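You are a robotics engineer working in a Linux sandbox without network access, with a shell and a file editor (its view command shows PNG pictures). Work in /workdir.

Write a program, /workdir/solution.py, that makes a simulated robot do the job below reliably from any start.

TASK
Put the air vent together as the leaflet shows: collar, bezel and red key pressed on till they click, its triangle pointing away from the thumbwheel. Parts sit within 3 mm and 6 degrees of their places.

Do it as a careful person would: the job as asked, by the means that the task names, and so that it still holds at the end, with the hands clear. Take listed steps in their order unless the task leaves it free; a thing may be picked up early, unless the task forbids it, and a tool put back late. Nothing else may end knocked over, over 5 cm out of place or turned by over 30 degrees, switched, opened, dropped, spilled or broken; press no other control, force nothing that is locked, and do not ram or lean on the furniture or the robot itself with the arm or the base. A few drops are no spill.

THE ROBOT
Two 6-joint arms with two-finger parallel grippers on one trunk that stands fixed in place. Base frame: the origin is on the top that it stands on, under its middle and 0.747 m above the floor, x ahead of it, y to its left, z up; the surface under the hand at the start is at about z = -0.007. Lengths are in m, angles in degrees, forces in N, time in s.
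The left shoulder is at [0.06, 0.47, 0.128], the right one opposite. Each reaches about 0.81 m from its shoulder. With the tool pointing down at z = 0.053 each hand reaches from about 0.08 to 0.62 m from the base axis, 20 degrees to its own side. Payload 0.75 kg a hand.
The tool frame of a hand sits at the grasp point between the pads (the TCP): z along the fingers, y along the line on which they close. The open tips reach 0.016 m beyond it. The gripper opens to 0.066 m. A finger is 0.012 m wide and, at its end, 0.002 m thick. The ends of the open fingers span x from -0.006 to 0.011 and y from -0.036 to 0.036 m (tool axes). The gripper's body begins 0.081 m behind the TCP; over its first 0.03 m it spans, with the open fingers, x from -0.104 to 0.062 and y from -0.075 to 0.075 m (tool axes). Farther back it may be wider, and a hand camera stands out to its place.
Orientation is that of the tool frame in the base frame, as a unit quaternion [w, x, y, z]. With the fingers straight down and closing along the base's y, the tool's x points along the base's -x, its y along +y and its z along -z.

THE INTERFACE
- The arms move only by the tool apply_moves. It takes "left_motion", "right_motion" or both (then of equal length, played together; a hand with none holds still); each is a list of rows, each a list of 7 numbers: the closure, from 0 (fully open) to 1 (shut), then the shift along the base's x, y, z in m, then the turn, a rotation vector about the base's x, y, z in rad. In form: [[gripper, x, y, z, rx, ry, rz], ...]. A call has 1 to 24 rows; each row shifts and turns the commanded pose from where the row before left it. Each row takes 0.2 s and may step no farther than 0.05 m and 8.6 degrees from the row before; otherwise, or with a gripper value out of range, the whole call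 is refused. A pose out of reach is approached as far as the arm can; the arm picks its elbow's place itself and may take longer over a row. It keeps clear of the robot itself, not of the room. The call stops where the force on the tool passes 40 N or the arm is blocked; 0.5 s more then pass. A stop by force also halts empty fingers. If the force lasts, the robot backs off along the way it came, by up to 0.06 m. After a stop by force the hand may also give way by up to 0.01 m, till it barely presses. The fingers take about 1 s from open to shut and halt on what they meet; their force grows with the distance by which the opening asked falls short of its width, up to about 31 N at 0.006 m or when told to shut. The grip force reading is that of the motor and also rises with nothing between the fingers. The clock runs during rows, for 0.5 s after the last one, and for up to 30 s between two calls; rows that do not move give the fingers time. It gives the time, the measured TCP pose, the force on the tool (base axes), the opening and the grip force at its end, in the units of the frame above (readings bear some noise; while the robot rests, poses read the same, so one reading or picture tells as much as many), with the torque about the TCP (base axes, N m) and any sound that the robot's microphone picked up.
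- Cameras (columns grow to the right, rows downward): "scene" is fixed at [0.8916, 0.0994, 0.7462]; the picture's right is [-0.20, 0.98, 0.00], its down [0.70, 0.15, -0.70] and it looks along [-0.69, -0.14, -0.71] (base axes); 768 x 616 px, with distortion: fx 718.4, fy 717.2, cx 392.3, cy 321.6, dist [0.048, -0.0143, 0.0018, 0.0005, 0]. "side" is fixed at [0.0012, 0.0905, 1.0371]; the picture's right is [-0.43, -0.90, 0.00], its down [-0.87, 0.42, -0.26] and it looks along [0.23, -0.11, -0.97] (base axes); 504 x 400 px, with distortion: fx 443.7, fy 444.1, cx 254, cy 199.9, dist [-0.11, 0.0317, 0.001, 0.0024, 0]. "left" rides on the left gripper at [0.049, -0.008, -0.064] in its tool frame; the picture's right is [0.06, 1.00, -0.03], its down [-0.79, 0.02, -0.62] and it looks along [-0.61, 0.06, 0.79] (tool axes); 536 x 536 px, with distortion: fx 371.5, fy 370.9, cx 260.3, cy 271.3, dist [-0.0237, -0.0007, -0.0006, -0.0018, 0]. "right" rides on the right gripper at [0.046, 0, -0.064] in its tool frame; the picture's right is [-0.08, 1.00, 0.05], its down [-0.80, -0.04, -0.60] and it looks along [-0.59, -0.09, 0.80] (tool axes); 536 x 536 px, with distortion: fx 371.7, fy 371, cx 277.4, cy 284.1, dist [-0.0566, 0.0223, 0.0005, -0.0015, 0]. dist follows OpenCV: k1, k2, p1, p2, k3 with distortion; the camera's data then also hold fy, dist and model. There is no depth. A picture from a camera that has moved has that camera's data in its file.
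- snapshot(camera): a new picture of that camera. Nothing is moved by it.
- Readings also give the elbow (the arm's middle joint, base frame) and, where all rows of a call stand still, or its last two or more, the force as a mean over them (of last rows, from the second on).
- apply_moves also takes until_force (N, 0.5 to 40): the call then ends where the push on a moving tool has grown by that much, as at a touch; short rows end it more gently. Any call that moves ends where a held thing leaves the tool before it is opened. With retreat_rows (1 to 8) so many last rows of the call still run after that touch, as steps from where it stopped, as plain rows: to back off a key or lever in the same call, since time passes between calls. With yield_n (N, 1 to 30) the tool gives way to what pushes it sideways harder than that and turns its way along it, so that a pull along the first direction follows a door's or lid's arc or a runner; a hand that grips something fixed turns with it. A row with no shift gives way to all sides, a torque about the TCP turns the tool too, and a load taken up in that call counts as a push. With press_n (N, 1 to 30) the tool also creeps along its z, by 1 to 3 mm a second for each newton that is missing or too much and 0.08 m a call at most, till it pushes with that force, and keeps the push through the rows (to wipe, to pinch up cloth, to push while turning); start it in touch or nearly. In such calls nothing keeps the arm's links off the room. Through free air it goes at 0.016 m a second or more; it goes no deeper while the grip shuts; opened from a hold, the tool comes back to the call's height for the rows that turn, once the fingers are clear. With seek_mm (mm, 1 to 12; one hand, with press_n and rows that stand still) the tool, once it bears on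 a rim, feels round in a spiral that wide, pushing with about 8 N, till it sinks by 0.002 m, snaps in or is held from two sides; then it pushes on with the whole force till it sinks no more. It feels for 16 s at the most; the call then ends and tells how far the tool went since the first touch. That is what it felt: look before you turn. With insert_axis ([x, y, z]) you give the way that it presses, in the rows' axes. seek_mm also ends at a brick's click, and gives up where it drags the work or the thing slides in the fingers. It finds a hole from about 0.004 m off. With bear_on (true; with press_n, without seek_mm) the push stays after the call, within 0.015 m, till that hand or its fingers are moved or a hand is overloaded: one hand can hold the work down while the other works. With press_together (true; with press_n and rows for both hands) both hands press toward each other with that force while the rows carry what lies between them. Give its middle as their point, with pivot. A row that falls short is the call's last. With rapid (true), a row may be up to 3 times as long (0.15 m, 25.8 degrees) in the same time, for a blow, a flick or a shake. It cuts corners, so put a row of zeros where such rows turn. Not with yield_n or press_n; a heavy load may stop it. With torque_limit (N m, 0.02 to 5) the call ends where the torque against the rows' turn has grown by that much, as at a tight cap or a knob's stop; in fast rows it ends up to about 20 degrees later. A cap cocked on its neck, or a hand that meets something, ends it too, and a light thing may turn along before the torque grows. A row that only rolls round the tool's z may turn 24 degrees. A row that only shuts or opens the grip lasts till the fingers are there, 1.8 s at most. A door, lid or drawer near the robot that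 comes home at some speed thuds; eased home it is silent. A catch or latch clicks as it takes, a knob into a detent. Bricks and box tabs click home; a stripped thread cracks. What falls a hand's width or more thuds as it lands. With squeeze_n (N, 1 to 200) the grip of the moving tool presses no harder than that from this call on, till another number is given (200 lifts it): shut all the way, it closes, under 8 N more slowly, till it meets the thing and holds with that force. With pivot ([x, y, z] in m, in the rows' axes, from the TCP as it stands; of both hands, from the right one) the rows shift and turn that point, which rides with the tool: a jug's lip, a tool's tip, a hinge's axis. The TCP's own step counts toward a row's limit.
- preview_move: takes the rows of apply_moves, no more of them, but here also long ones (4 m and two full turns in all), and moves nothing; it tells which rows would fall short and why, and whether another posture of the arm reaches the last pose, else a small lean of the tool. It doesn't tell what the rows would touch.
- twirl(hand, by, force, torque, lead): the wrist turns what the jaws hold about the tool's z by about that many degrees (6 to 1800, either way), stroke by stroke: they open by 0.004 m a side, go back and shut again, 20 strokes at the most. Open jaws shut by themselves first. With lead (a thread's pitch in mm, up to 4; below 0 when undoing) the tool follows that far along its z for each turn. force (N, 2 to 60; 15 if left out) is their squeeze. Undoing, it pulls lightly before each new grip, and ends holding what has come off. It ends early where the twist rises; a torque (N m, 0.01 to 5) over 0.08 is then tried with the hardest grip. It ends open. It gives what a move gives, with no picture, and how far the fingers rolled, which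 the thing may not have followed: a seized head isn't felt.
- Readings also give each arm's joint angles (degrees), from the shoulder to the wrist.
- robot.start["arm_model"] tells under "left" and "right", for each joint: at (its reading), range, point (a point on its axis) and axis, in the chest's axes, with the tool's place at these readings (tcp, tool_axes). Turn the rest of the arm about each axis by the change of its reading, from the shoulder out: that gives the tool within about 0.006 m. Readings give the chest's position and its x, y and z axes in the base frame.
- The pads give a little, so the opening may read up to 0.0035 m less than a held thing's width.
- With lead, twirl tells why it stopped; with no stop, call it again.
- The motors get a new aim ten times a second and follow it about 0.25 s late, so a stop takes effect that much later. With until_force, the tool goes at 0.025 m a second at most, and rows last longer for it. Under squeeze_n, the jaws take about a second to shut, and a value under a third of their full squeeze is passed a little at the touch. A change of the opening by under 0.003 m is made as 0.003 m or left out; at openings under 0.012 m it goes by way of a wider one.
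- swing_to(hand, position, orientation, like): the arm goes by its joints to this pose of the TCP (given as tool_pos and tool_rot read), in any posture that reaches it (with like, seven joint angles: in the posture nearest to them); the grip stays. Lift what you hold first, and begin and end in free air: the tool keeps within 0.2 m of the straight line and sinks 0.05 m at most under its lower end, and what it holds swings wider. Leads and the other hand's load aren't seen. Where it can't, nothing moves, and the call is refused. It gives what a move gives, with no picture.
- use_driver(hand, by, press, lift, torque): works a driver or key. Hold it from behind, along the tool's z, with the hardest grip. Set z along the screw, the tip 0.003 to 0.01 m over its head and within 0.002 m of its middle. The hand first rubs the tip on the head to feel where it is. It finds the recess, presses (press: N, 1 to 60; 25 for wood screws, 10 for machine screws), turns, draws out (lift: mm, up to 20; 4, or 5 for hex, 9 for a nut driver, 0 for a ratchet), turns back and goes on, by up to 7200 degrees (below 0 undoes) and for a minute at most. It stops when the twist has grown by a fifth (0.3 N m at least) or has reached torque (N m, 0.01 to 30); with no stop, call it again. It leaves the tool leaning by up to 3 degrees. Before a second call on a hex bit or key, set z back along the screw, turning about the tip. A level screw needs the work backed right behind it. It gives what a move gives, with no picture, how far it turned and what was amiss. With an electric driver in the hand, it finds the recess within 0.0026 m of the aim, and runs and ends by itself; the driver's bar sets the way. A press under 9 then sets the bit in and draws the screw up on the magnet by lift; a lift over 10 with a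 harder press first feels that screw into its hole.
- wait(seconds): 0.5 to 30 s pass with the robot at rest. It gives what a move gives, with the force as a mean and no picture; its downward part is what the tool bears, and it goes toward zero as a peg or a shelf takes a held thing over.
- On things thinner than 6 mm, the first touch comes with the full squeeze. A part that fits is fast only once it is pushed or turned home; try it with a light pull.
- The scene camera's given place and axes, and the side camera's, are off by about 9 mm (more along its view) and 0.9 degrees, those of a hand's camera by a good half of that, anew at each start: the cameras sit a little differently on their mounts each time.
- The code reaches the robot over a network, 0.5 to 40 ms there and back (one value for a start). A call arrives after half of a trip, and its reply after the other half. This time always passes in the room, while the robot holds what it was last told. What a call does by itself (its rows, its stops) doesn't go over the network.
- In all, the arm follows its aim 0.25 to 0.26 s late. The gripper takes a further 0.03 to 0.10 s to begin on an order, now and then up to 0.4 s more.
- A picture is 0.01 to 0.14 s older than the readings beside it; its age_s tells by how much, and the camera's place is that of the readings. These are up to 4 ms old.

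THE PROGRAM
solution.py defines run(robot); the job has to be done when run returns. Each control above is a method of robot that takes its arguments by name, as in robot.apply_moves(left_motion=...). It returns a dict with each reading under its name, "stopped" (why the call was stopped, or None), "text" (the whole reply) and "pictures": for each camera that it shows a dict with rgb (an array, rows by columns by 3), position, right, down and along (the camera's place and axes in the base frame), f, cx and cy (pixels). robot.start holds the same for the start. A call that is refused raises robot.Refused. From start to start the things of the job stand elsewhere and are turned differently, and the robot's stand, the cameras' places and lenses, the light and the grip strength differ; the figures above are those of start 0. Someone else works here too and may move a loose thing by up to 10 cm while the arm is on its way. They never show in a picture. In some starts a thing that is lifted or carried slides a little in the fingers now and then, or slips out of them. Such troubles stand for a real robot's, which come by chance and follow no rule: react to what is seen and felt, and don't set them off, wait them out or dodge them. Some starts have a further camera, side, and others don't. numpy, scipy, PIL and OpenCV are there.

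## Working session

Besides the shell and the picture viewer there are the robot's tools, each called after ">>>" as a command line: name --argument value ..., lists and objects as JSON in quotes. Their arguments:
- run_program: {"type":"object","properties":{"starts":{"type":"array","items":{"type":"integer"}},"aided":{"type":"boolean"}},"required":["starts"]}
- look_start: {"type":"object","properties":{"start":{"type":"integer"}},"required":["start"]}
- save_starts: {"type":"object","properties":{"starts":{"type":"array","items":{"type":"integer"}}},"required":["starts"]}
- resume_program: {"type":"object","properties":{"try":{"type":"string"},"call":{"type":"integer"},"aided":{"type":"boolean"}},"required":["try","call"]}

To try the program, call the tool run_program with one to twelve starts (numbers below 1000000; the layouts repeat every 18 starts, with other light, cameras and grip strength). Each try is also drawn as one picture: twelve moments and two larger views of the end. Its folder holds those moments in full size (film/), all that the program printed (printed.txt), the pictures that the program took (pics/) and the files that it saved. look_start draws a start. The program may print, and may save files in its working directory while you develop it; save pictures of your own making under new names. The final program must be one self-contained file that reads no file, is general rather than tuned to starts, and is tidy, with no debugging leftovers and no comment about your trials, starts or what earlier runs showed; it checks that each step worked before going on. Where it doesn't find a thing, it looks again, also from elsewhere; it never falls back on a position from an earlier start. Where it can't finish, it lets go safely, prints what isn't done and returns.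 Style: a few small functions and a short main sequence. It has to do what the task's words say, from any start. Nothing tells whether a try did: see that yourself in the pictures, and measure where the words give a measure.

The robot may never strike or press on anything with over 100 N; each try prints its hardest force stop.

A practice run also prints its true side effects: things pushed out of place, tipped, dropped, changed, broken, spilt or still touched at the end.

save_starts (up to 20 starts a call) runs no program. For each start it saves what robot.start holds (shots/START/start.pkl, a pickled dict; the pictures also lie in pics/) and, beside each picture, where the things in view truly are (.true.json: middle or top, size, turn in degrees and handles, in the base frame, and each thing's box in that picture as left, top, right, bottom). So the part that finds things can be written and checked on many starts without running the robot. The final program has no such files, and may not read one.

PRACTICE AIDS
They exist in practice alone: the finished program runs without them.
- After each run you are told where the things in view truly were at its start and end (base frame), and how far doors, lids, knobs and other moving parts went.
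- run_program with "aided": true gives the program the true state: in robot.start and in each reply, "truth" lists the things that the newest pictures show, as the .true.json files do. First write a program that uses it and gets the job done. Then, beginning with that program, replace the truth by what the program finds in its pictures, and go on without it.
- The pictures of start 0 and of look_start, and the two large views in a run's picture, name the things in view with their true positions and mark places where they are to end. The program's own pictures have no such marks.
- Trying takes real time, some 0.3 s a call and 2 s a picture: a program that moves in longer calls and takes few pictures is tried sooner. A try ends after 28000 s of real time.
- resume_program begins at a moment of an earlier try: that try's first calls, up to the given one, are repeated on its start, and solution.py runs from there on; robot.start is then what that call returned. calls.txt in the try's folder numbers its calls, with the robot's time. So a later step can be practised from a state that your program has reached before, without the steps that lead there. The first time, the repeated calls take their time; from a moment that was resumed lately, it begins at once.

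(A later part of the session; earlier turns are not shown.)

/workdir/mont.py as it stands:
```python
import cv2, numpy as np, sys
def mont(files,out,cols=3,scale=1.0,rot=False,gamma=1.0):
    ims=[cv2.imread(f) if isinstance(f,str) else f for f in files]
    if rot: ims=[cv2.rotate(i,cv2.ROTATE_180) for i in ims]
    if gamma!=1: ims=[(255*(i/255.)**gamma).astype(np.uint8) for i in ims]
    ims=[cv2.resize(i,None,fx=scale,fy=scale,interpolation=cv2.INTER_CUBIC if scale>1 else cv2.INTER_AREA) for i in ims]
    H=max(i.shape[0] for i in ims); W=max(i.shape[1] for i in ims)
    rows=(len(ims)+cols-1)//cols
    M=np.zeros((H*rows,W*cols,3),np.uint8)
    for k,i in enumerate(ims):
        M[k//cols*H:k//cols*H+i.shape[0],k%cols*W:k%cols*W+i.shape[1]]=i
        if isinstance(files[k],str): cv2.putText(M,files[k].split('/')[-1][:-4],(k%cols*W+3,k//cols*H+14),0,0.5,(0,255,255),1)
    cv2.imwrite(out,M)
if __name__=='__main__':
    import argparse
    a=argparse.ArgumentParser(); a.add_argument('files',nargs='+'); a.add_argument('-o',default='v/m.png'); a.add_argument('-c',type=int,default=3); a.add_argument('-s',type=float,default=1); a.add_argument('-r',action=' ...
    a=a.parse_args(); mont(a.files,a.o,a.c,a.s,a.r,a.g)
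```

```bash
cd /workdir; cut -c1-150 runs/004_start6/printed.txt | head -36; P=runs/004_start6/pics; python3 mont.py $(ls $P/*_right.png | sed -n 2,10p) -r -s 1.2 -g 0.6; python3 -c "
import json,glob
for s in [0,18,1,19,6,24]:
    th={}
    for f in glob.glob(f'shots/{s}/pics/*.true.json'):
        for t in json.load(open(f))['things']:
            th[(t['name'],tuple(t.get('centre',t.get('top'))))]=t
    print('---',s)
    for k in sorted(th):
        t=th[k]
        if t['name'] not in ('short vane','long slat'): print(' ',t['name'],k[1],t['size'],t['yaw'],t['tilt'])
"
```

```text
GO left [0.25 0.35 0.22] err [ 1.4 -0.8  3.3] [-0.23 -0.11  0.  ] [7.6, -5.2, 4.5] 0.0659 None
GO right [ 0.325  -0.069   0.1529] err [-2.9 -0.9 -1.5] [-0.14 -0.29 -0.09] [-12.3, -13.5, -3.3] 0.0659 None
GO right [ 0.3227 -0.029   0.093 ] err [ 1.  -2.4 -0.6] [-0.27 -0.04 -0.17] [-6.5, -9.4, 1.2] 0.0659 None
GO right [ 0.3227 -0.119   0.093 ] err [ 1.1  0.3 -9.6] [-0.77  0.77 -0.3 ] [12.8, 13.3, -0.8] 0.0659 None
GO right [ 0.2685 -0.069   0.1205] err [ 0.3 -2.9 -8.4] [-1.17  0.13  0.24] [6.0, 14.1, 0.1] 0.0659 None
GO right [ 0.2324 -0.049   0.1229] err [-0.7 -2.1 -7.1] [-0.75  0.04  0.19] [1.7, 10.9, -0.5] 0.0659 None
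GO right [ 0.286  -0.083   0.1339] err [-1.9 -3.2 -0.8] [0.14 0.55 0.03] [-5.6, -10.8, -3.1] 0.0659 None
GO right [ 0.3    -0.0889  0.1339] err [-2.6 -1.4  0.4] [-0.16  1.3  -0.16] [-4.0, -6.2, -1.2] 0.0659 None
GO right [ 0.3    -0.0525  0.1147] err [ 0.2 -1.1 -0.3] [ 0.13  1.58 -0.36] [-8.5, -17.3, -3.1] 0.0659 None
GO right [ 0.314  -0.083   0.1339] err [ 0.5 -0.2 -9.9] [-2.16  2.26 -0.18] [9.5, 14.5, 1.2] 0.0659 None
GO right [ 0.3    -0.1654  0.1357] err [ 1.7 -3.  -3.8] [-0.45  1.9   0.42] [9.7, 8.0, 0.1] 0.0659 None
GO right [ 0.2607 -0.369   0.1639] err [0.5 1.  2.6] [ 0.31 -0.18 -0.19] [9.4, 4.3, -1.0] 0.0659 None
GO right [ 0.2581 -0.319   0.0939] err [-0.1  0.1  6. ] [ 0.42 -0.63 -0.21] [1.3, -0.1, 3.9] 0.0659 None
GO right [ 0.2268 -0.419   0.0972] err [-0.4 -0.2  1.6] [0.46 0.   0.11] [7.1, 3.8, 2.3] 0.0659 None
GO right [ 0.221  -0.383   0.1249] err [-2.4 -2.8  2.3] [ 0.72  0.67 -0.33] [-3.9, -2.8, -4.6] 0.0659 None
GO right [ 0.235  -0.3272  0.0972] err [-2.9 -4.   4.1] [ 0.24  1.38 -0.32] [-3.7, -3.5, -0.5] 0.0659 None
GO right [ 0.235  -0.412   0.0957] err [1.6 0.7 4.1] [ 1.12  0.97 -0.09] [2.9, 2.3, 0.7] 0.0659 None
GO right [ 0.235  -0.4556  0.0927] err [ 0.5 -0.2  6.2] [0.61 0.63 0.16] [2.7, 0.1, 1.6] 0.0659 None
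GO right [ 0.249  -0.383   0.1249] err [-2.3 -2.7  3.2] [-0.21  1.58 -0.43] [-5.0, -3.9, -2.7] 0.0659 None
GO right [ 0.404  -0.2805  0.1097] err [-2.3 -0.   1. ] [ 0.46  1.41 -0.41] [-8.8, -7.4, -1.1] 0.0659 None
GO right [ 0.404  -0.3949  0.0925] err [-0.7  0.9 -3.5] [0.44 2.43 0.16] [10.5, 0.2, -0.1] 0.0659 None
GO right [ 0.3955 -0.3045  0.0905] err [-2.7 -2.1  1. ] [1.02 0.54 0.18] [-8.6, -4.6, -1.2] 0.0659 None
GO right [ 0.4286 -0.296   0.1179] err [-1.9 -1.8  1.2] [0.39 0.07 0.15] [-14.1, -4.5, -2.6] 0.0659 None
low [ 0.4267147  -0.356       0.06795271]
GO right [ 0.4267 -0.356   0.07  ] err [-1.1 -0.9 -1.1] [ 0.42  0.65 -0.21] [10.1, 2.7, -0.2] 0.0659 None
GO right [ 0.3364 -0.326   0.0979] err [-0.5 -1.4  0.3] [ 0.14  0.18 -0.09] [7.8, 5.3, -0.1] 0.0659 None
GO right [ 0.3958 -0.236   0.0812] err [-2.  -0.4 -1.1] [ 0.34 -0.23  0.34] [-8.9, -5.5, -1.9] 0.0659 None
GO right [ 0.39   -0.282   0.1089] err [ 0.2 -0.  -3.6] [-0.57  0.11  0.48] [6.0, 5.1, -2.7] 0.0659 None
low [ 0.43201412 -0.0523625   0.06688154]
GO right [ 0.432  -0.0524  0.07  ] err [ 0.2 -2.7 -2.8] [-0.04  0.25 -0.11] [1.0, 0.9, 3.8] 0.0659 None
low [ 0.39957514 -0.06416933  0.05915487]
GO right [ 0.3996 -0.0642  0.07  ] err [ -0.6  -2.3 -13.5] [-1.17  0.97  0.18] [9.5, 13.0, -2.6] 0.0659 None
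low [ 0.42793118 -0.08245969  0.06661748]
GO right [ 0.4279 -0.0825  0.07  ] err [-2.9 -2.3 -0.7] [0.16 0.85 0.06] [-10.0, -10.2, -0.1] 0.0659 None
low [ 0.45700431 -0.08372905  0.06661748]
GO right [ 0.457  -0.0837  0.07  ] err [-1.5 -2.1 -1.2] [-0.21  1.5   0.  ] [-14.2, -11.6, -1.7] 0.0659 None
--- 0
  hazard key (0.49, -0.087, -0.001) [0.024, 0.021, 0.013] 54.0 0
  tabbed slat (0.234, -0.244, 0.017) [0.145, 0.008, 0.034] -103.0 0
  thumbwheel (0.161, -0.095, 0.01) [0.032, 0.034, 0.034] -39.0 0
  vane stand (0.288, 0.212, 0.007) [0.083, 0.161, 0.028] -3.0 0
  vent bezel (0.432, -0.256, 0.002) [0.187, 0.088, 0.019] -95.0 0
  vent collar (0.435, 0.183, 0.011) [0.187, 0.088, 0.036] -102.0 0
  vent housing (0.297, -0.002, 0.019) [0.181, 0.083, 0.036] -90.0 0
  wheel stand (0.437, -0.008, 0.009) [0.034, 0.032, 0.028] -134.0 90
--- 18
  hazard key (0.49, -0.087, -0.001) [0.024, 0.021, 0.013] 54.0 0
  slat stand (0.219, -0.24, 0.007) [0.147, 0.123, 0.028] -103.0 0
  tabbed slat (0.234, -0.244, 0.017) [0.145, 0.008, 0.034] -103.0 0
  thumbwheel (0.161, -0.095, 0.01) [0.032, 0.034, 0.034] -39.0 0
  vane stand (0.288, 0.212, 0.007) [0.083, 0.161, 0.028] -3.0 0
  vent bezel (0.432, -0.256, 0.002) [0.187, 0.088, 0.019] -95.0 0
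  vent collar (0.435, 0.183, 0.011) [0.187, 0.088, 0.036] -102.0 0
  vent housing (0.297, -0.002, 0.019) [0.181, 0.083, 0.036] -90.0 0
--- 1
  hazard key (0.275, 0.025, -0.003) [0.024, 0.021, 0.013] -82.0 0
  leaflet (0.478, 0.089, 0.123) [0.42, 0.193, 0.265] -76.0 0
  tabbed slat (0.222, -0.304, 0.016) [0.147, 0.008, 0.035] 129.0 0
  thumbwheel (0.06, -0.072, 0.008) [0.033, 0.035, 0.035] -3.0 0
  vent bezel (0.449, -0.265, 0.0) [0.189, 0.089, 0.019] -178.0 0
  vent collar (0.194, 0.245, 0.009) [0.189, 0.089, 0.037] -73.0 0
  vent housing (0.156, -0.005, 0.017) [0.183, 0.084, 0.037] -76.0 0
  wheel stand (0.313, -0.073, 0.005) [0.035, 0.033, 0.029] -96.0 0
--- 19
  hazard key (0.275, 0.025, -0.003) [0.024, 0.021, 0.013] -82.0 0
  leaflet (0.478, 0.089, 0.123) [0.42, 0.193, 0.265] -76.0 0
  tabbed slat (0.222, -0.304, 0.016) [0.147, 0.008, 0.035] 129.0 0
  thumbwheel (0.06, -0.072, 0.008) [0.033, 0.035, 0.035] -3.0 0
  vent bezel (0.449, -0.265, 0.0) [0.189, 0.089, 0.019] -178.0 0
  vent collar (0.194, 0.245, 0.009) [0.189, 0.089, 0.037] -73.0 0
  vent housing (0.156, -0.005, 0.017) [0.183, 0.084, 0.037] -76.0 0
  wheel stand (0.313, -0.073, 0.005) [0.035, 0.033, 0.029] -96.0 0
--- 6
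  hazard key (0.082, 0.121, -0.003) [0.024, 0.021, 0.013] -32.0 0
  tabbed slat (0.189, -0.365, 0.014) [0.142, 0.008, 0.034] 85.0 0
  thumbwheel (0.444, -0.048, 0.007) [0.032, 0.034, 0.034] -70.0 0
  vane stand (0.312, 0.181, 0.004) [0.081, 0.158, 0.028] -2.0 0
  vent bezel (0.404, -0.296, 0.0) [0.183, 0.087, 0.019] -106.0 0
  vent collar (0.456, 0.175, 0.008) [0.183, 0.087, 0.036] -78.0 0
  vent housing (0.3, -0.069, 0.016) [0.178, 0.081, 0.036] -92.0 0
  wheel stand (0.419, -0.11, 0.004) [0.034, 0.032, 0.028] -104.0 0
--- 24
  hazard key (0.082, 0.121, -0.003) [0.024, 0.021, 0.013] -32.0 0
  tabbed slat (0.189, -0.365, 0.014) [0.142, 0.008, 0.034] 85.0 0
  thumbwheel (0.444, -0.048, 0.007) [0.032, 0.034, 0.034] -70.0 0
  vane stand (0.312, 0.181, 0.004) [0.081, 0.158, 0.028] -2.0 0
  vent bezel (0.404, -0.296, 0.0) [0.183, 0.087, 0.019] -106.0 0
  vent collar (0.456, 0.175, 0.008) [0.183, 0.087, 0.036] -78.0 0
  vent housing (0.3, -0.069, 0.016) [0.178, 0.081, 0.036] -92.0 0
  wheel stand (0.419, -0.11, 0.004) [0.034, 0.032, 0.028] -104.0 0
```

View /workdir/v/m.png

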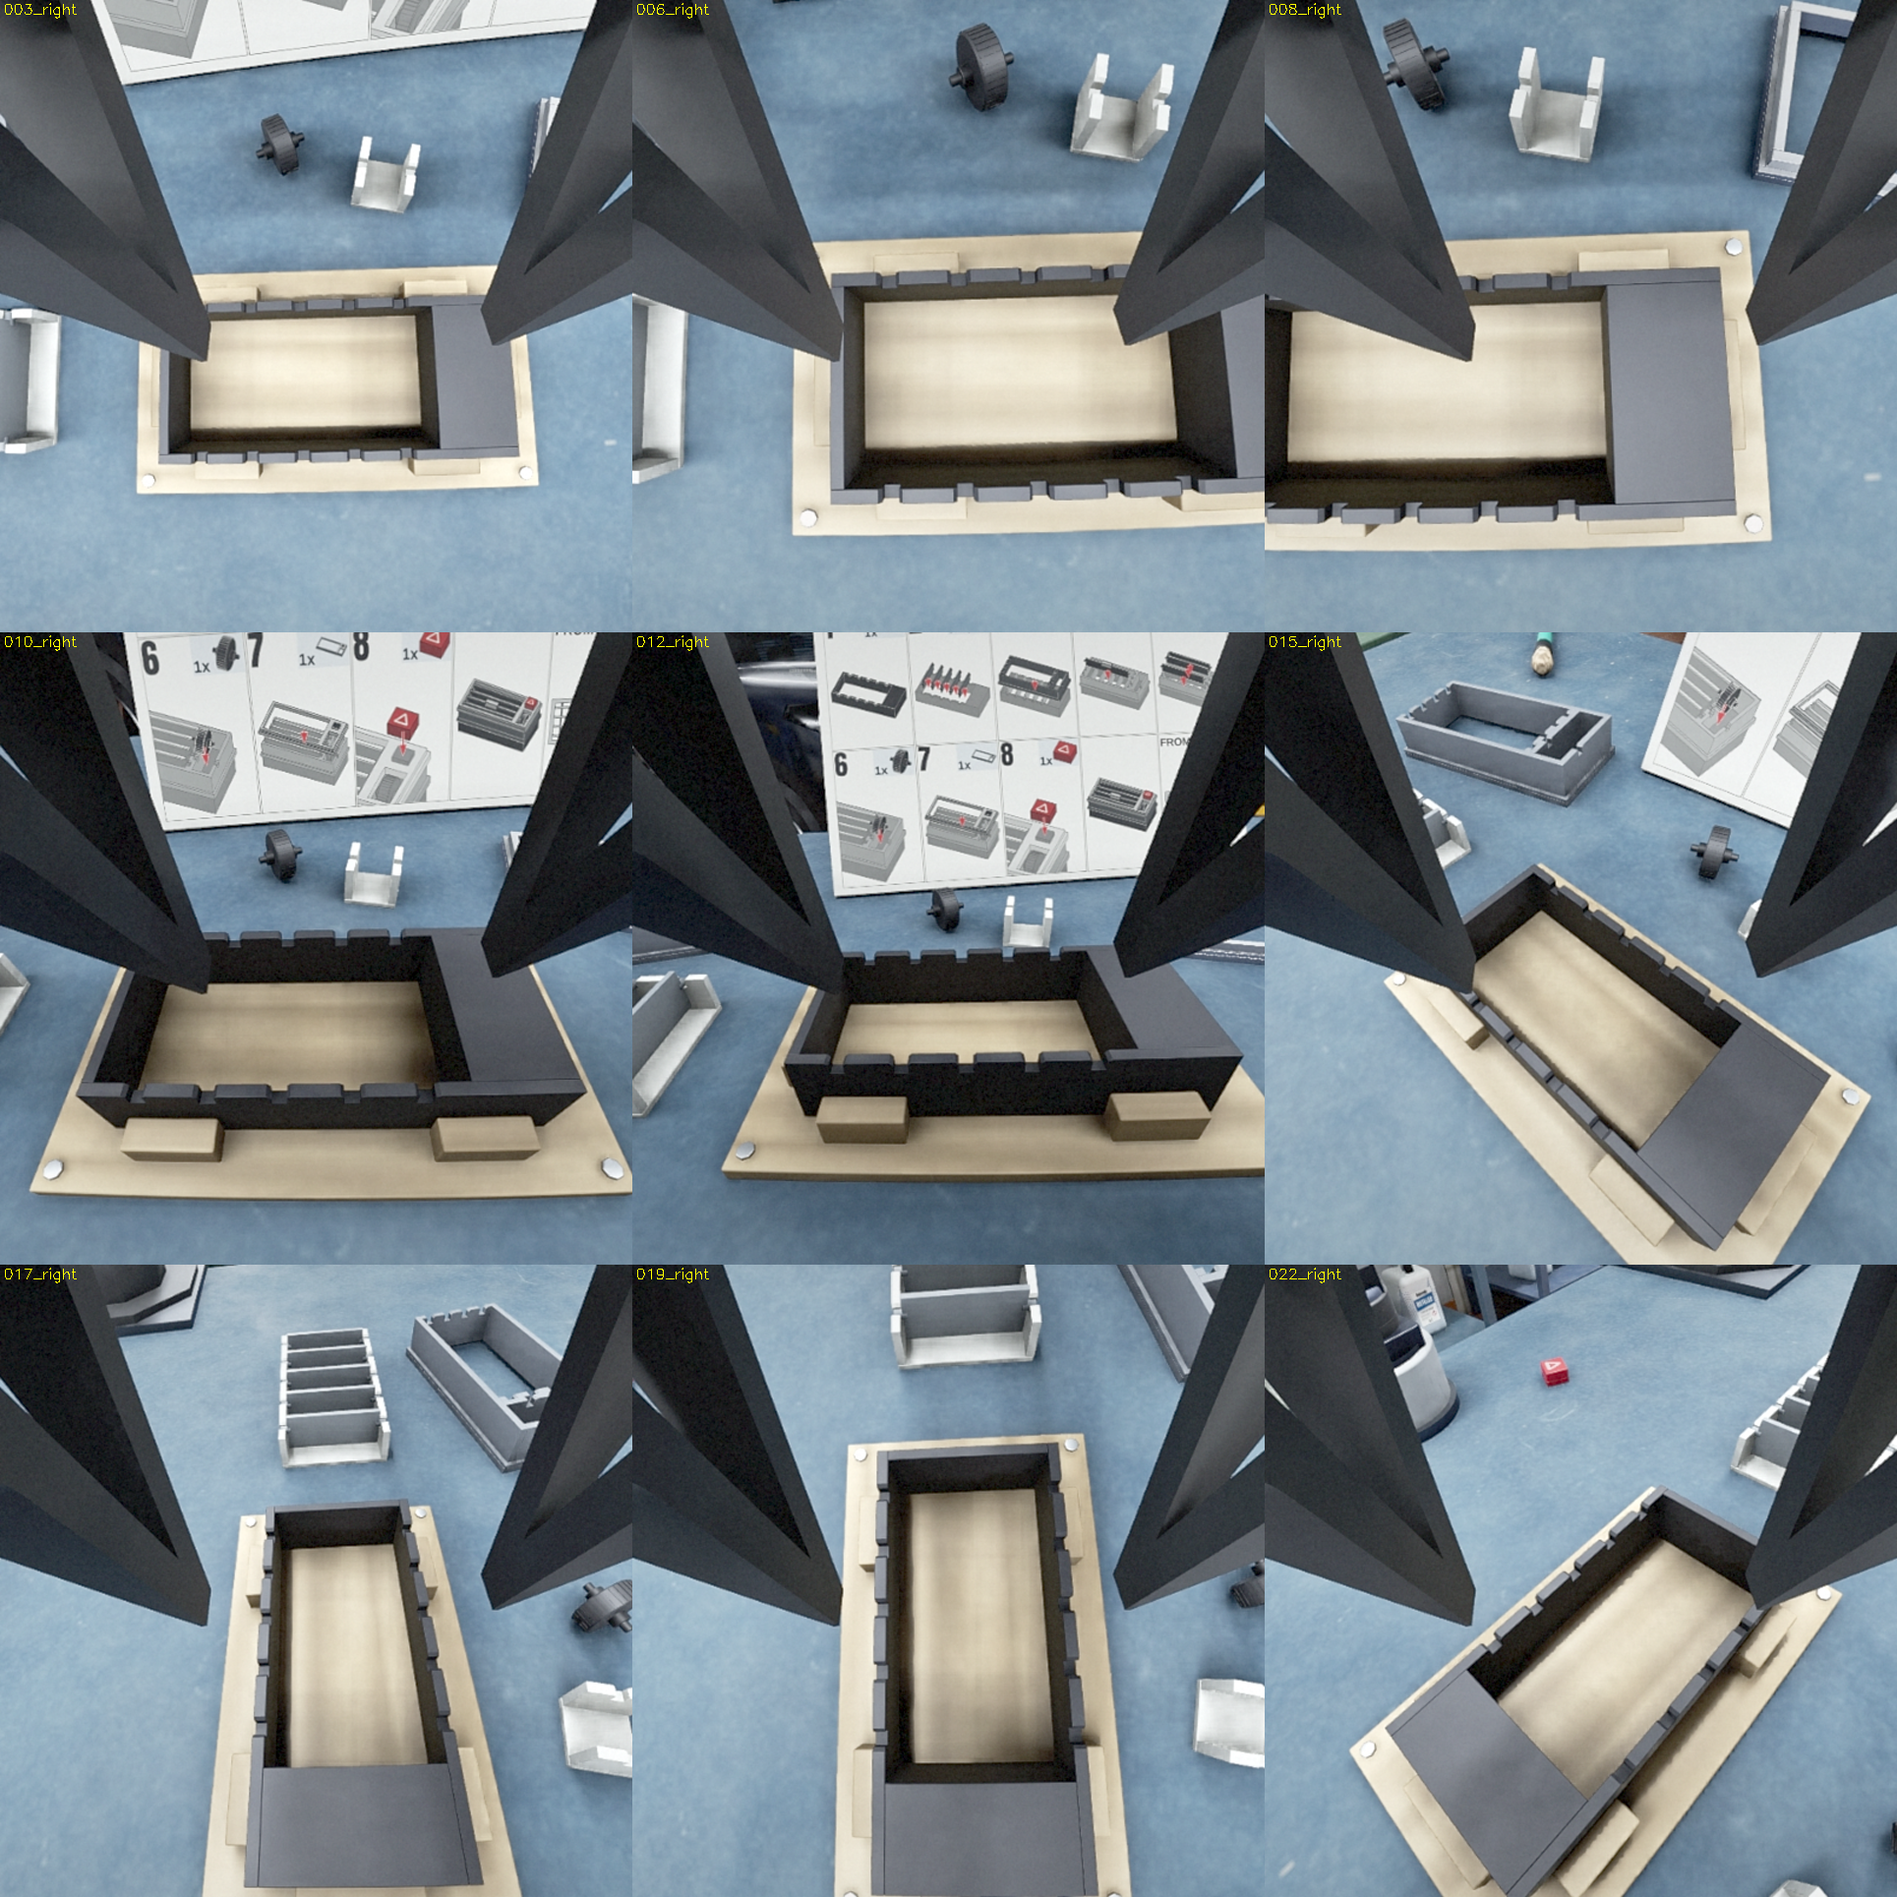

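```bash
cd /workdir; P=runs/004_start6/pics; mkdir -p data; cp -r runs/004_start6 data/; python3 mont.py $(ls $P/*_right.png | sed -n '12p;13p;15p;17p;18p;19p') -r -s 1.2 -g 0.8 -o v/a.png;  python3 mont.py $(ls $P/*_right.png | sed -n '20p;21p;22p;23p;24p;25p') -r -s 1.2 -g 0.8 -o v/b.png; python3 mont.py $(ls $P/*_left.png | sed -n '3p;4p;5p;9p;10p;11p;12p;13p;16p') -r -s 1.2 -g 0.8 -o v/c.png
```

```text
(no output)
```

View /workdir/v/a.png

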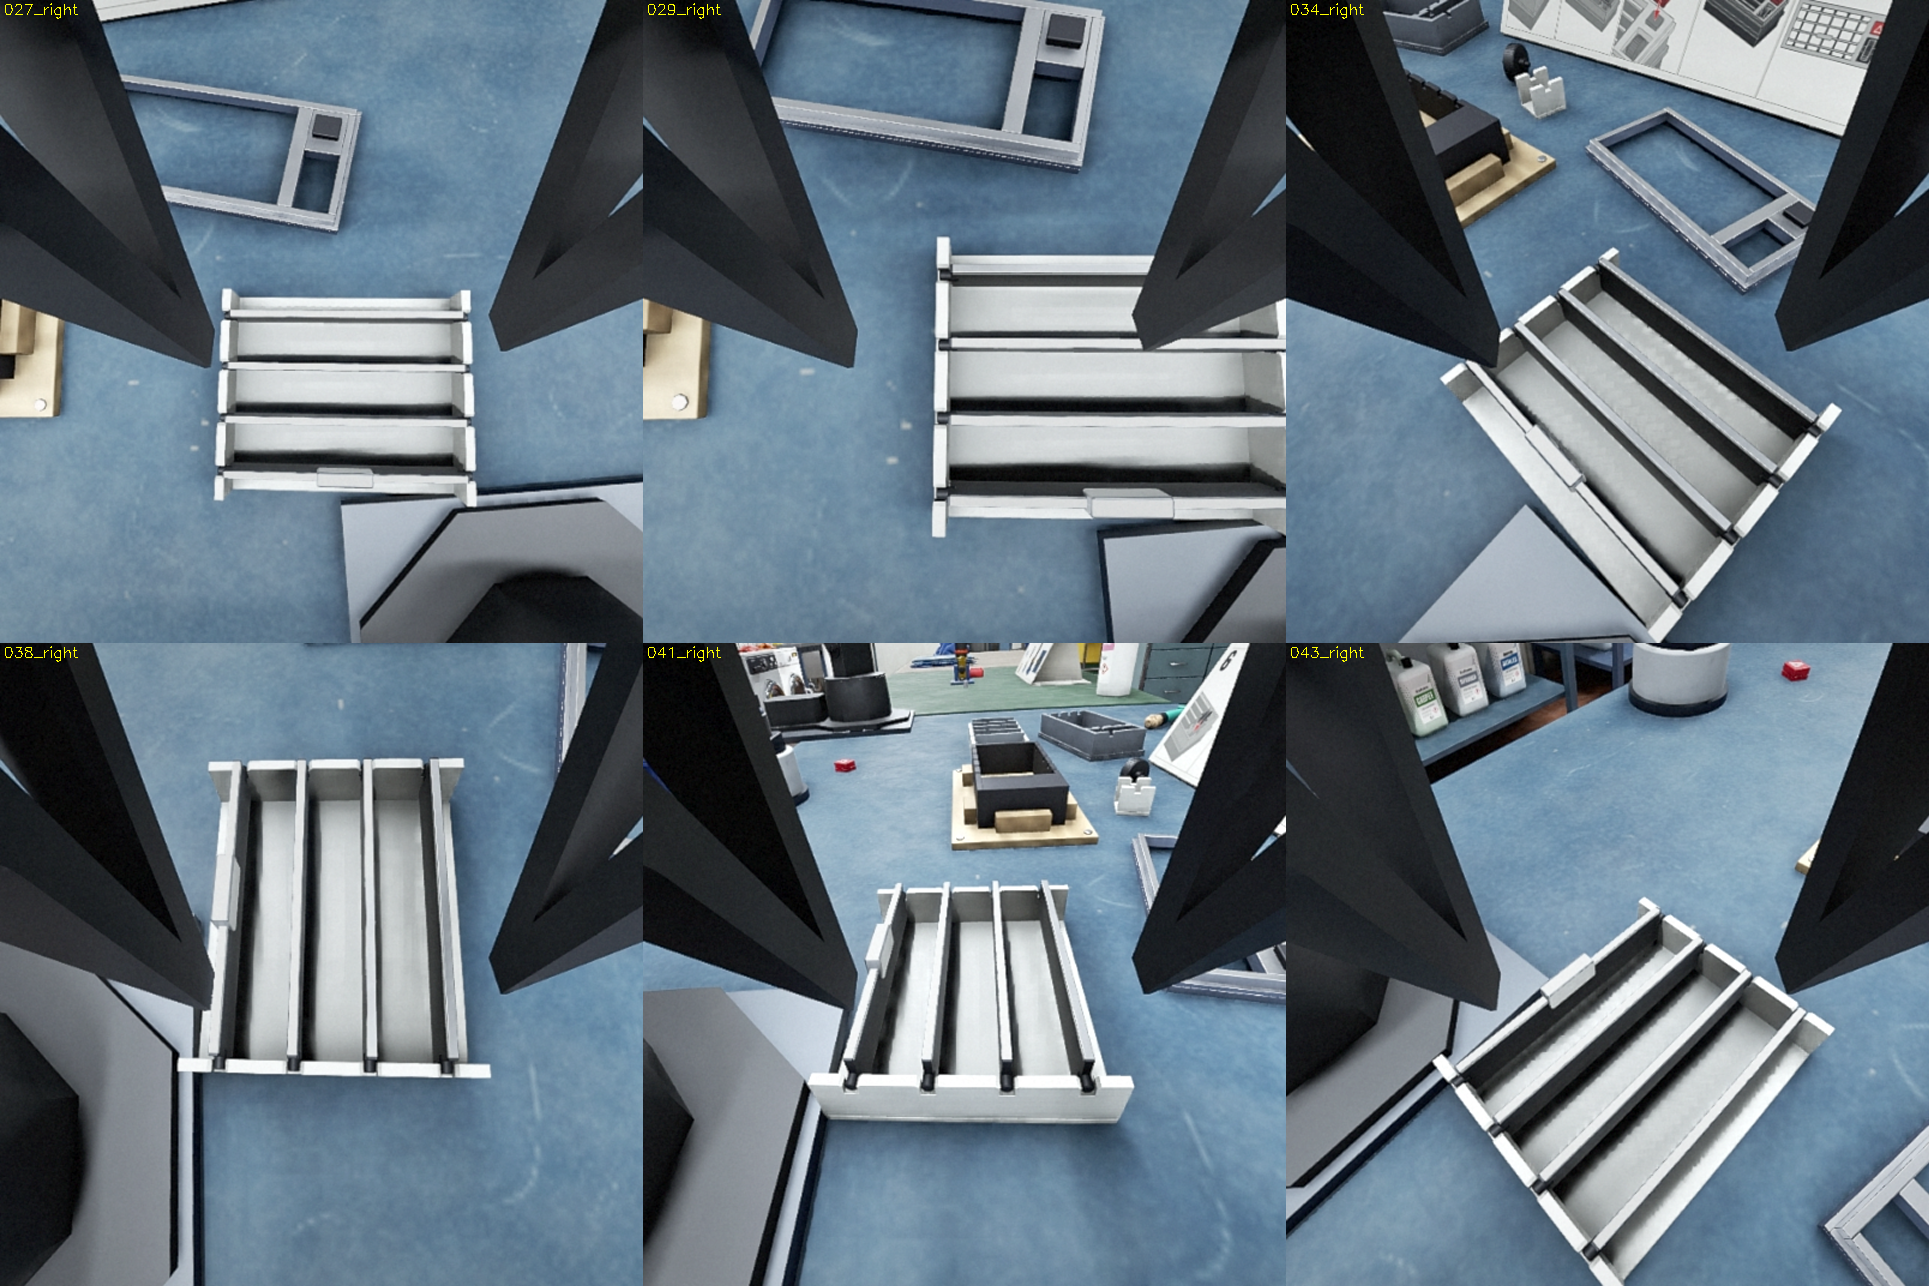

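View /workdir/v/b.png

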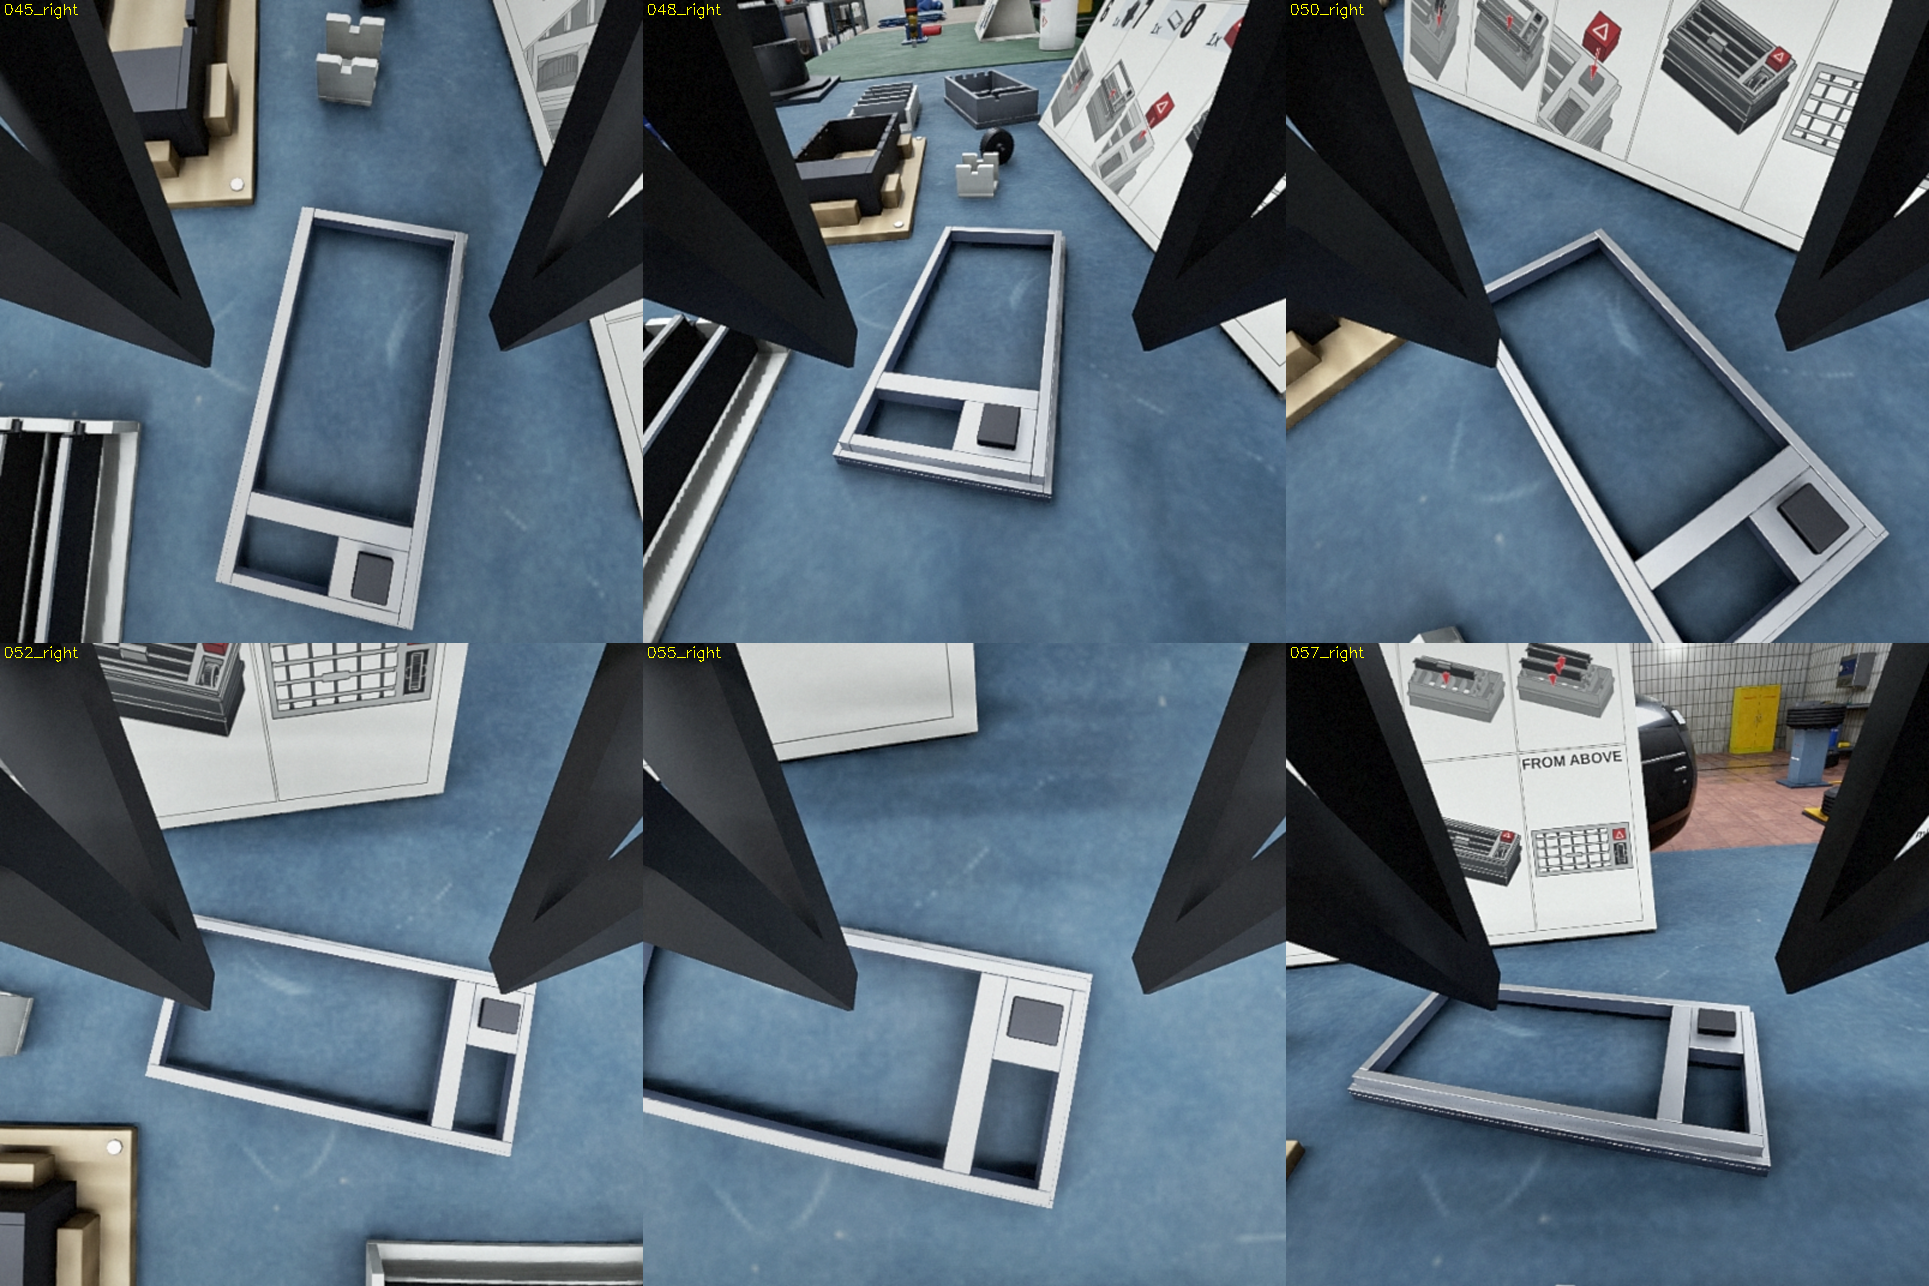

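View /workdir/v/c.png

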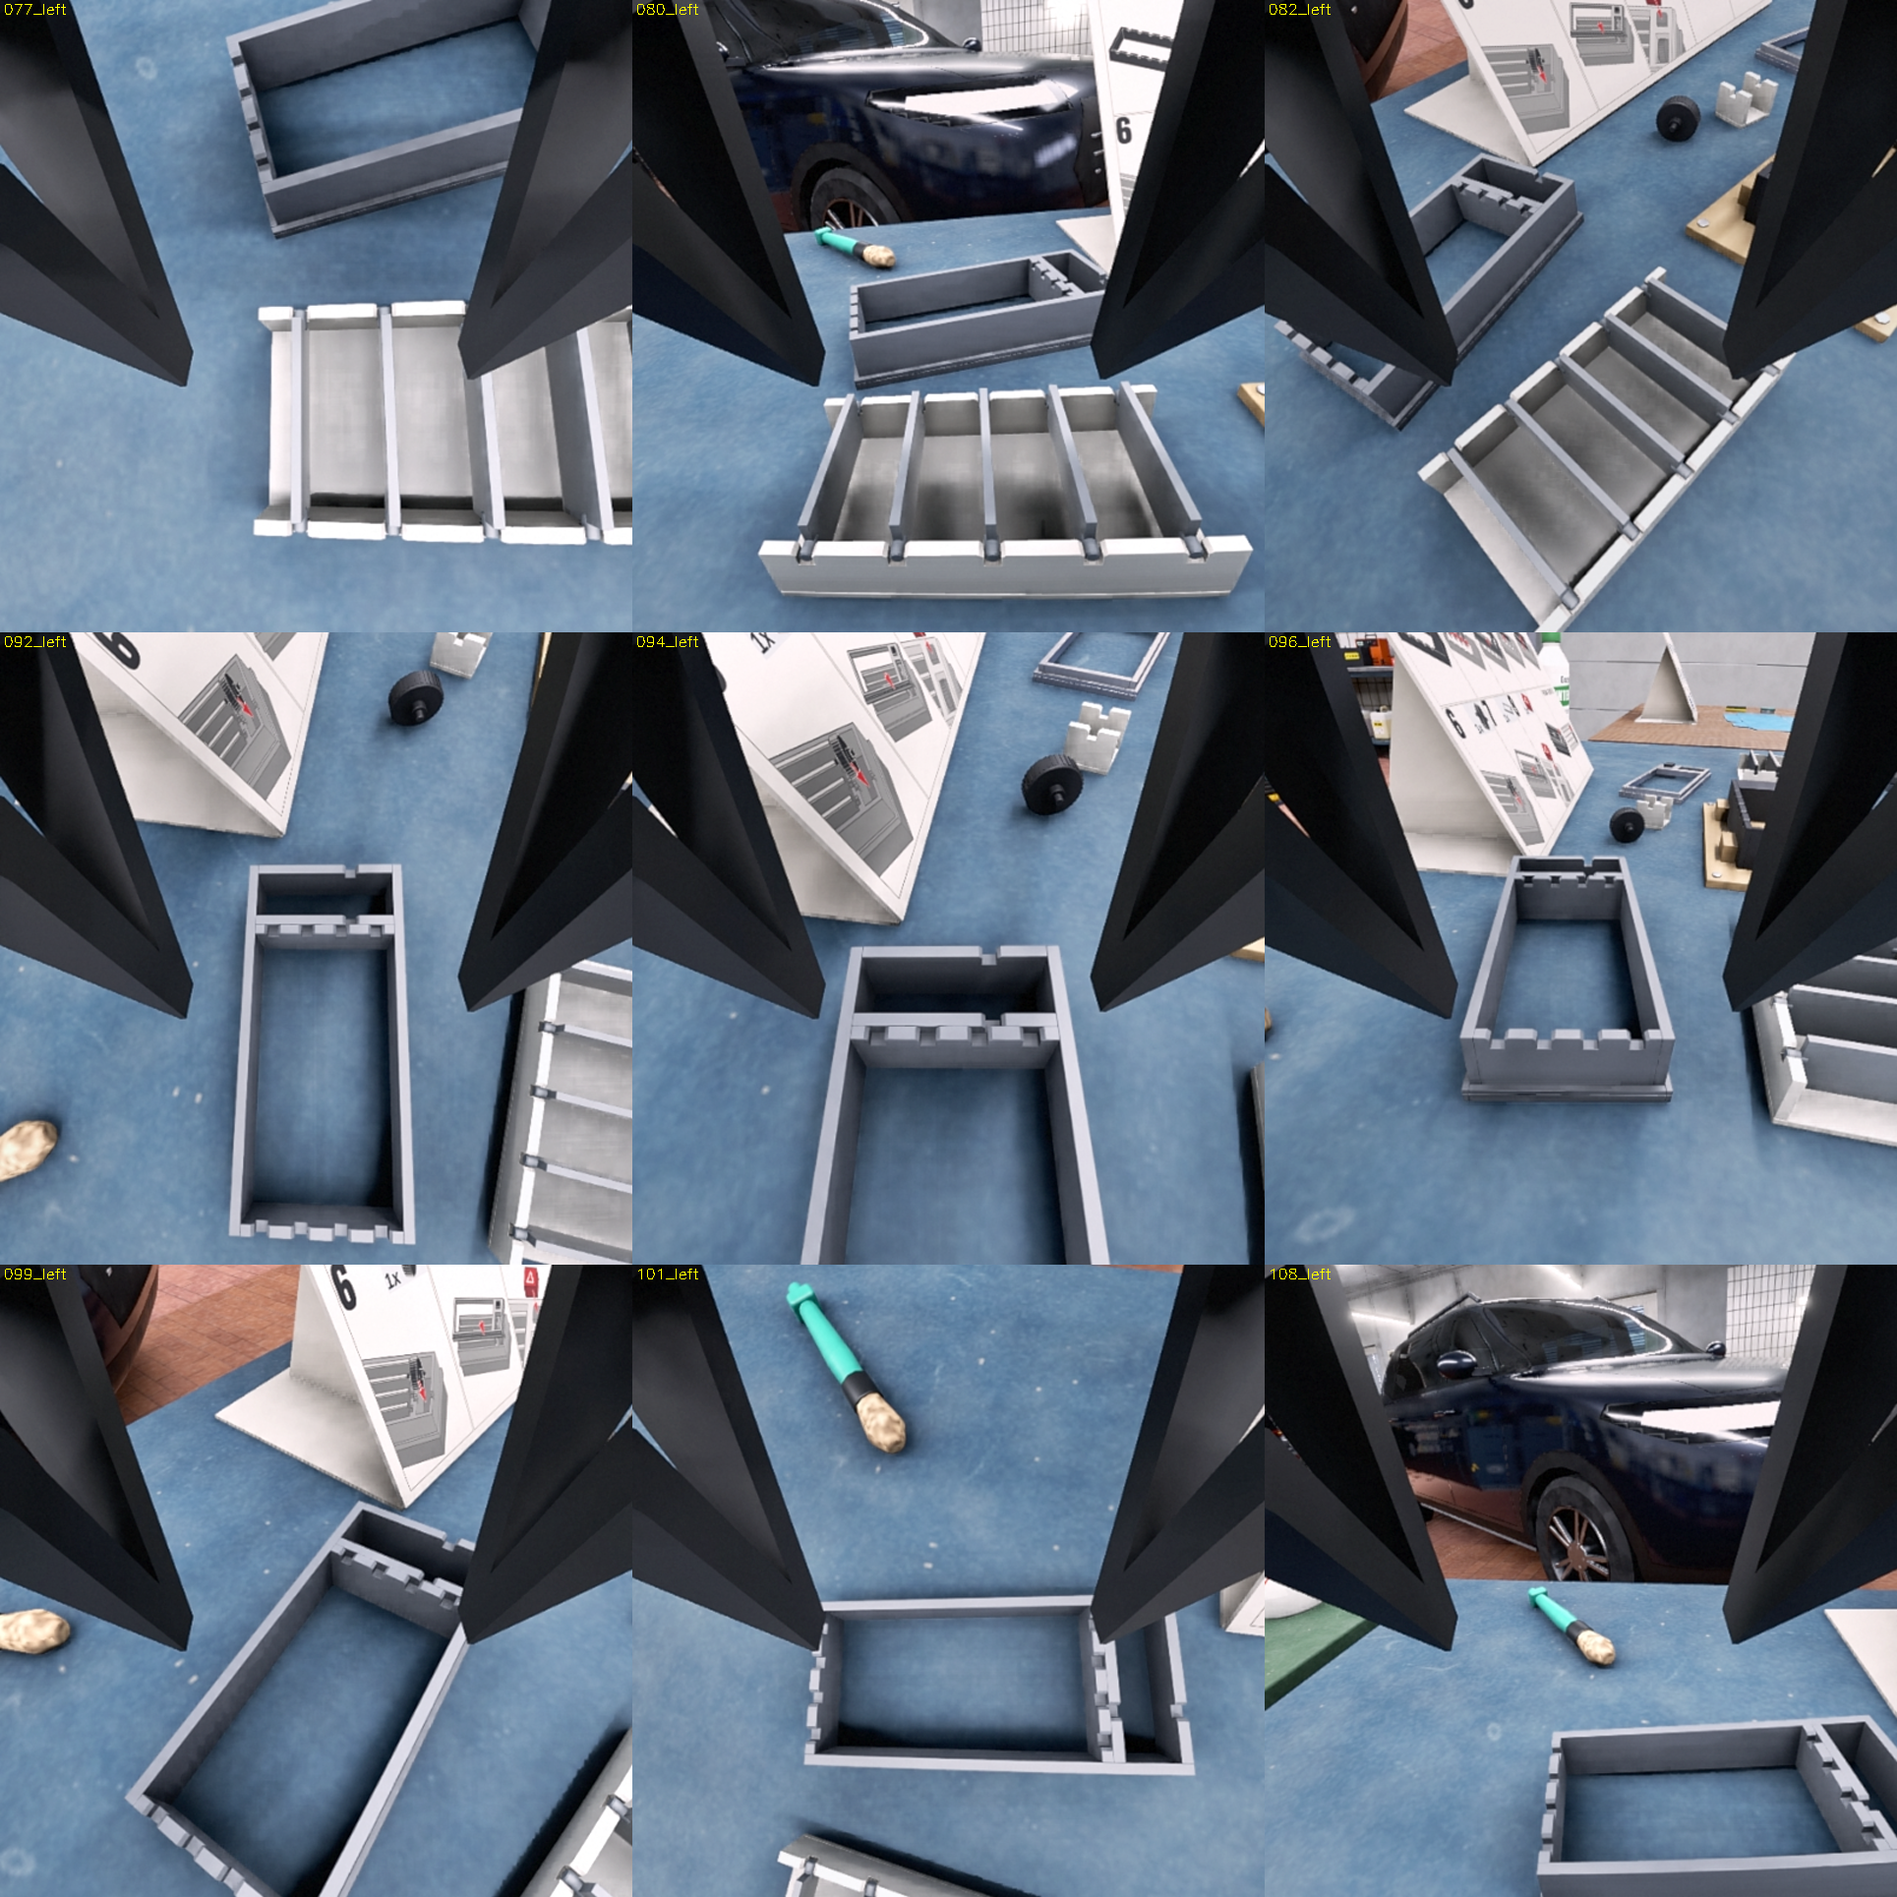

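```bash
cd /workdir; mkdir -p src; cat > src/a_geom.py <<'EOF'
"""Puts the air vent together: vanes, collar, slats, thumbwheel, bezel, red key.

Every thing is a model made of boxes whose edges are fitted to the pictures. The hands are steered by what their own
cameras see, since the arms' readings are too rough for the fits. Lengths are in mm, poses are 4 x 4 matrices.
"""
import itertools

import cv2
import numpy as np
from numpy.linalg import inv, norm
from scipy.spatial.transform import Rotation


# ---------------------------------------------------------------- poses

def pose(at=(0, 0, 0), yaw=0.0, pitch=0.0, roll=0.0):
    T = np.eye(4)
    T[:3, :3] = Rotation.from_euler("ZYX", [yaw, pitch, roll], degrees=True).as_matrix()
    T[:3, 3] = at
    return T


def from_step(step):
    """The pose for a shift and a rotation vector (rad)."""
    T = np.eye(4)
    T[:3, :3] = Rotation.from_rotvec(step[3:]).as_matrix()
    T[:3, 3] = step[:3]
    return T


def to_step(T):
    return np.r_[T[:3, 3], Rotation.from_matrix(T[:3, :3]).as_rotvec()]


def gap(start, end):
    """Shift and rotation vector from one pose to another, in the axes in which both are given."""
    return np.r_[end[:3, 3] - start[:3, 3], Rotation.from_matrix(end[:3, :3] @ start[:3, :3].T).as_rotvec()]


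def moved(T, step):
    out = from_step(np.r_[0, 0, 0, step[3:]]) @ T
    out[:3, 3] = T[:3, 3] + step[:3]
    return out


def raised(T, by):
    return pose((0, 0, by)) @ T


def apply(T, points):
    return np.asarray(points) @ T[:3, :3].T + T[:3, 3]


def yaw_of(T):
    return np.degrees(np.arctan2(T[1, 0], T[0, 0]))


def unit(v):
    return v / (norm(v, axis=-1, keepdims=True) + 1e-9)

EOF
cat > rect.py <<'EOF'
import json, sys, cv2, numpy as np
exec(open('src/a_geom.py').read())
def load(path):
    d=json.load(open(path[:-4]+'.json')); d['rgb']=cv2.imread(path)[:,:,::-1].copy(); return d
def KD(d): return np.array([[d['f'],0,d['cx']],[0,d['fy'],d['cy']],[0,0,1]]),np.array(d['dist'],float)
def pnp(d,obj,px):
    K,D=KD(d); ok,r,t=cv2.solvePnP(np.array(obj,float),np.array(px,float),K,D,flags=cv2.SOLVEPNP_IPPE); r,t=cv2.solvePnPRefineLM(np.array(obj,float),np.array(px,float),K,D,r,t)
    print('res',np.round(cv2.projectPoints(np.array(obj,float),r,t,K,D)[0][:,0]-px,1).ravel()); return r,t
def rect(d,r,t,o,u,v,ur,vr,res=6,gamma=0.6):
    K,D=KD(d); U,V=np.meshgrid(np.arange(ur[0],ur[1],1/res),np.arange(vr[1],vr[0],-1/res))
    P=np.array(o)+U[...,None]*np.array(u)+V[...,None]*np.array(v)
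    m=cv2.projectPoints(P.reshape(-1,3),r,t,K,D)[0].reshape(*U.shape,2).astype(np.float32)
    im=cv2.remap(d['rgb'][:,:,::-1].copy(),m[...,0],m[...,1],cv2.INTER_CUBIC); im=(255*(im/255)**gamma).astype(np.uint8)
    for a in range(int(np.ceil(ur[0]/10))*10,ur[1],10):
        for b in range(int(np.ceil(vr[0]/10))*10,vr[1],10): cv2.circle(im,(int((a-ur[0])*res),int((vr[1]-b)*res)),1,(0,0,255),-1)
        cv2.putText(im,str(a),(int((a-ur[0])*res)-10,12),0,0.4,(0,255,255))
    for b in range(int(np.ceil(vr[0]/10))*10,vr[1],10): cv2.putText(im,str(b),(0,int((vr[1]-b)*res)+4),0,0.4,(0,255,255))
    return im
def mp(pts,col,row): return [[535-((x-col*643)+.5)/1.2+.5,535-((y-row*643)+.5)/1.2+.5] for x,y in pts]
if __name__=='__main__':
    P='data/004_start6/pics/'
    d=load(P+'010_right.png'); r,t=pnp(d,[[-90,-41,36],[90,-41,36],[51,36,36],[51,-36,36]],mp([(79,1113),(595,1110),(437,952),(475,1099)],0,1))
    d=load(P+'017_right.png'); r,t=pnp(d,[[-90,-41,36],[-90,41,36],[90,41,36],[90,-41,36]],mp([(272,1531),(415,1525),(491,1916),(248,1919)],0,2))
    a=rect(d,r,t,(0,0,36),(1,0,0),(0,1,0),(-125,125),(-50,50),5); b=rect(d,r,t,(0,0,0),(1,0,0),(0,1,0),(-125,125),(-75,75),5)
    d=load(P+'092_left.png'); r,t=pnp(d,[[90,41,36],[90,-41,36],[-90,-41,36],[-90,41,36]],mp([(254,880),(408,879),(422,1264),(233,1256)],0,1))
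    c=rect(d,r,t,(0,0,36),(1,0,0),(0,1,0),(-125,125),(-50,50),5,1)
    d=load(P+'045_right.png'); r,t=pnp(d,[[-90,-41,14],[-90,41,14],[90,41,14],[90,-41,14]],mp([(303,207),(464,232),(408,627),(217,580)],0,0))
    e=rect(d,r,t,(0,0,14),(1,0,0),(0,1,0),(-125,125),(-50,50),5,1)
    cv2.imwrite('v/m.png',np.vstack([a,b,c,e]))
EOF
python3 rect.py
```

```text
res [-0.1  0.1 -0.1 -0.3  0.7  0.2 -0.3  0. ]
res [ 0.4  0.1 -0.1 -0.2 -0.1 -0.3 -0.1  0.3]
res [ 0.1  0.1  0.  -0.1 -0.1 -0.1 -0.   0.1]
res [-0.4  0.5  0.6 -0.   0.3 -0.4 -0.5  0.1]
```

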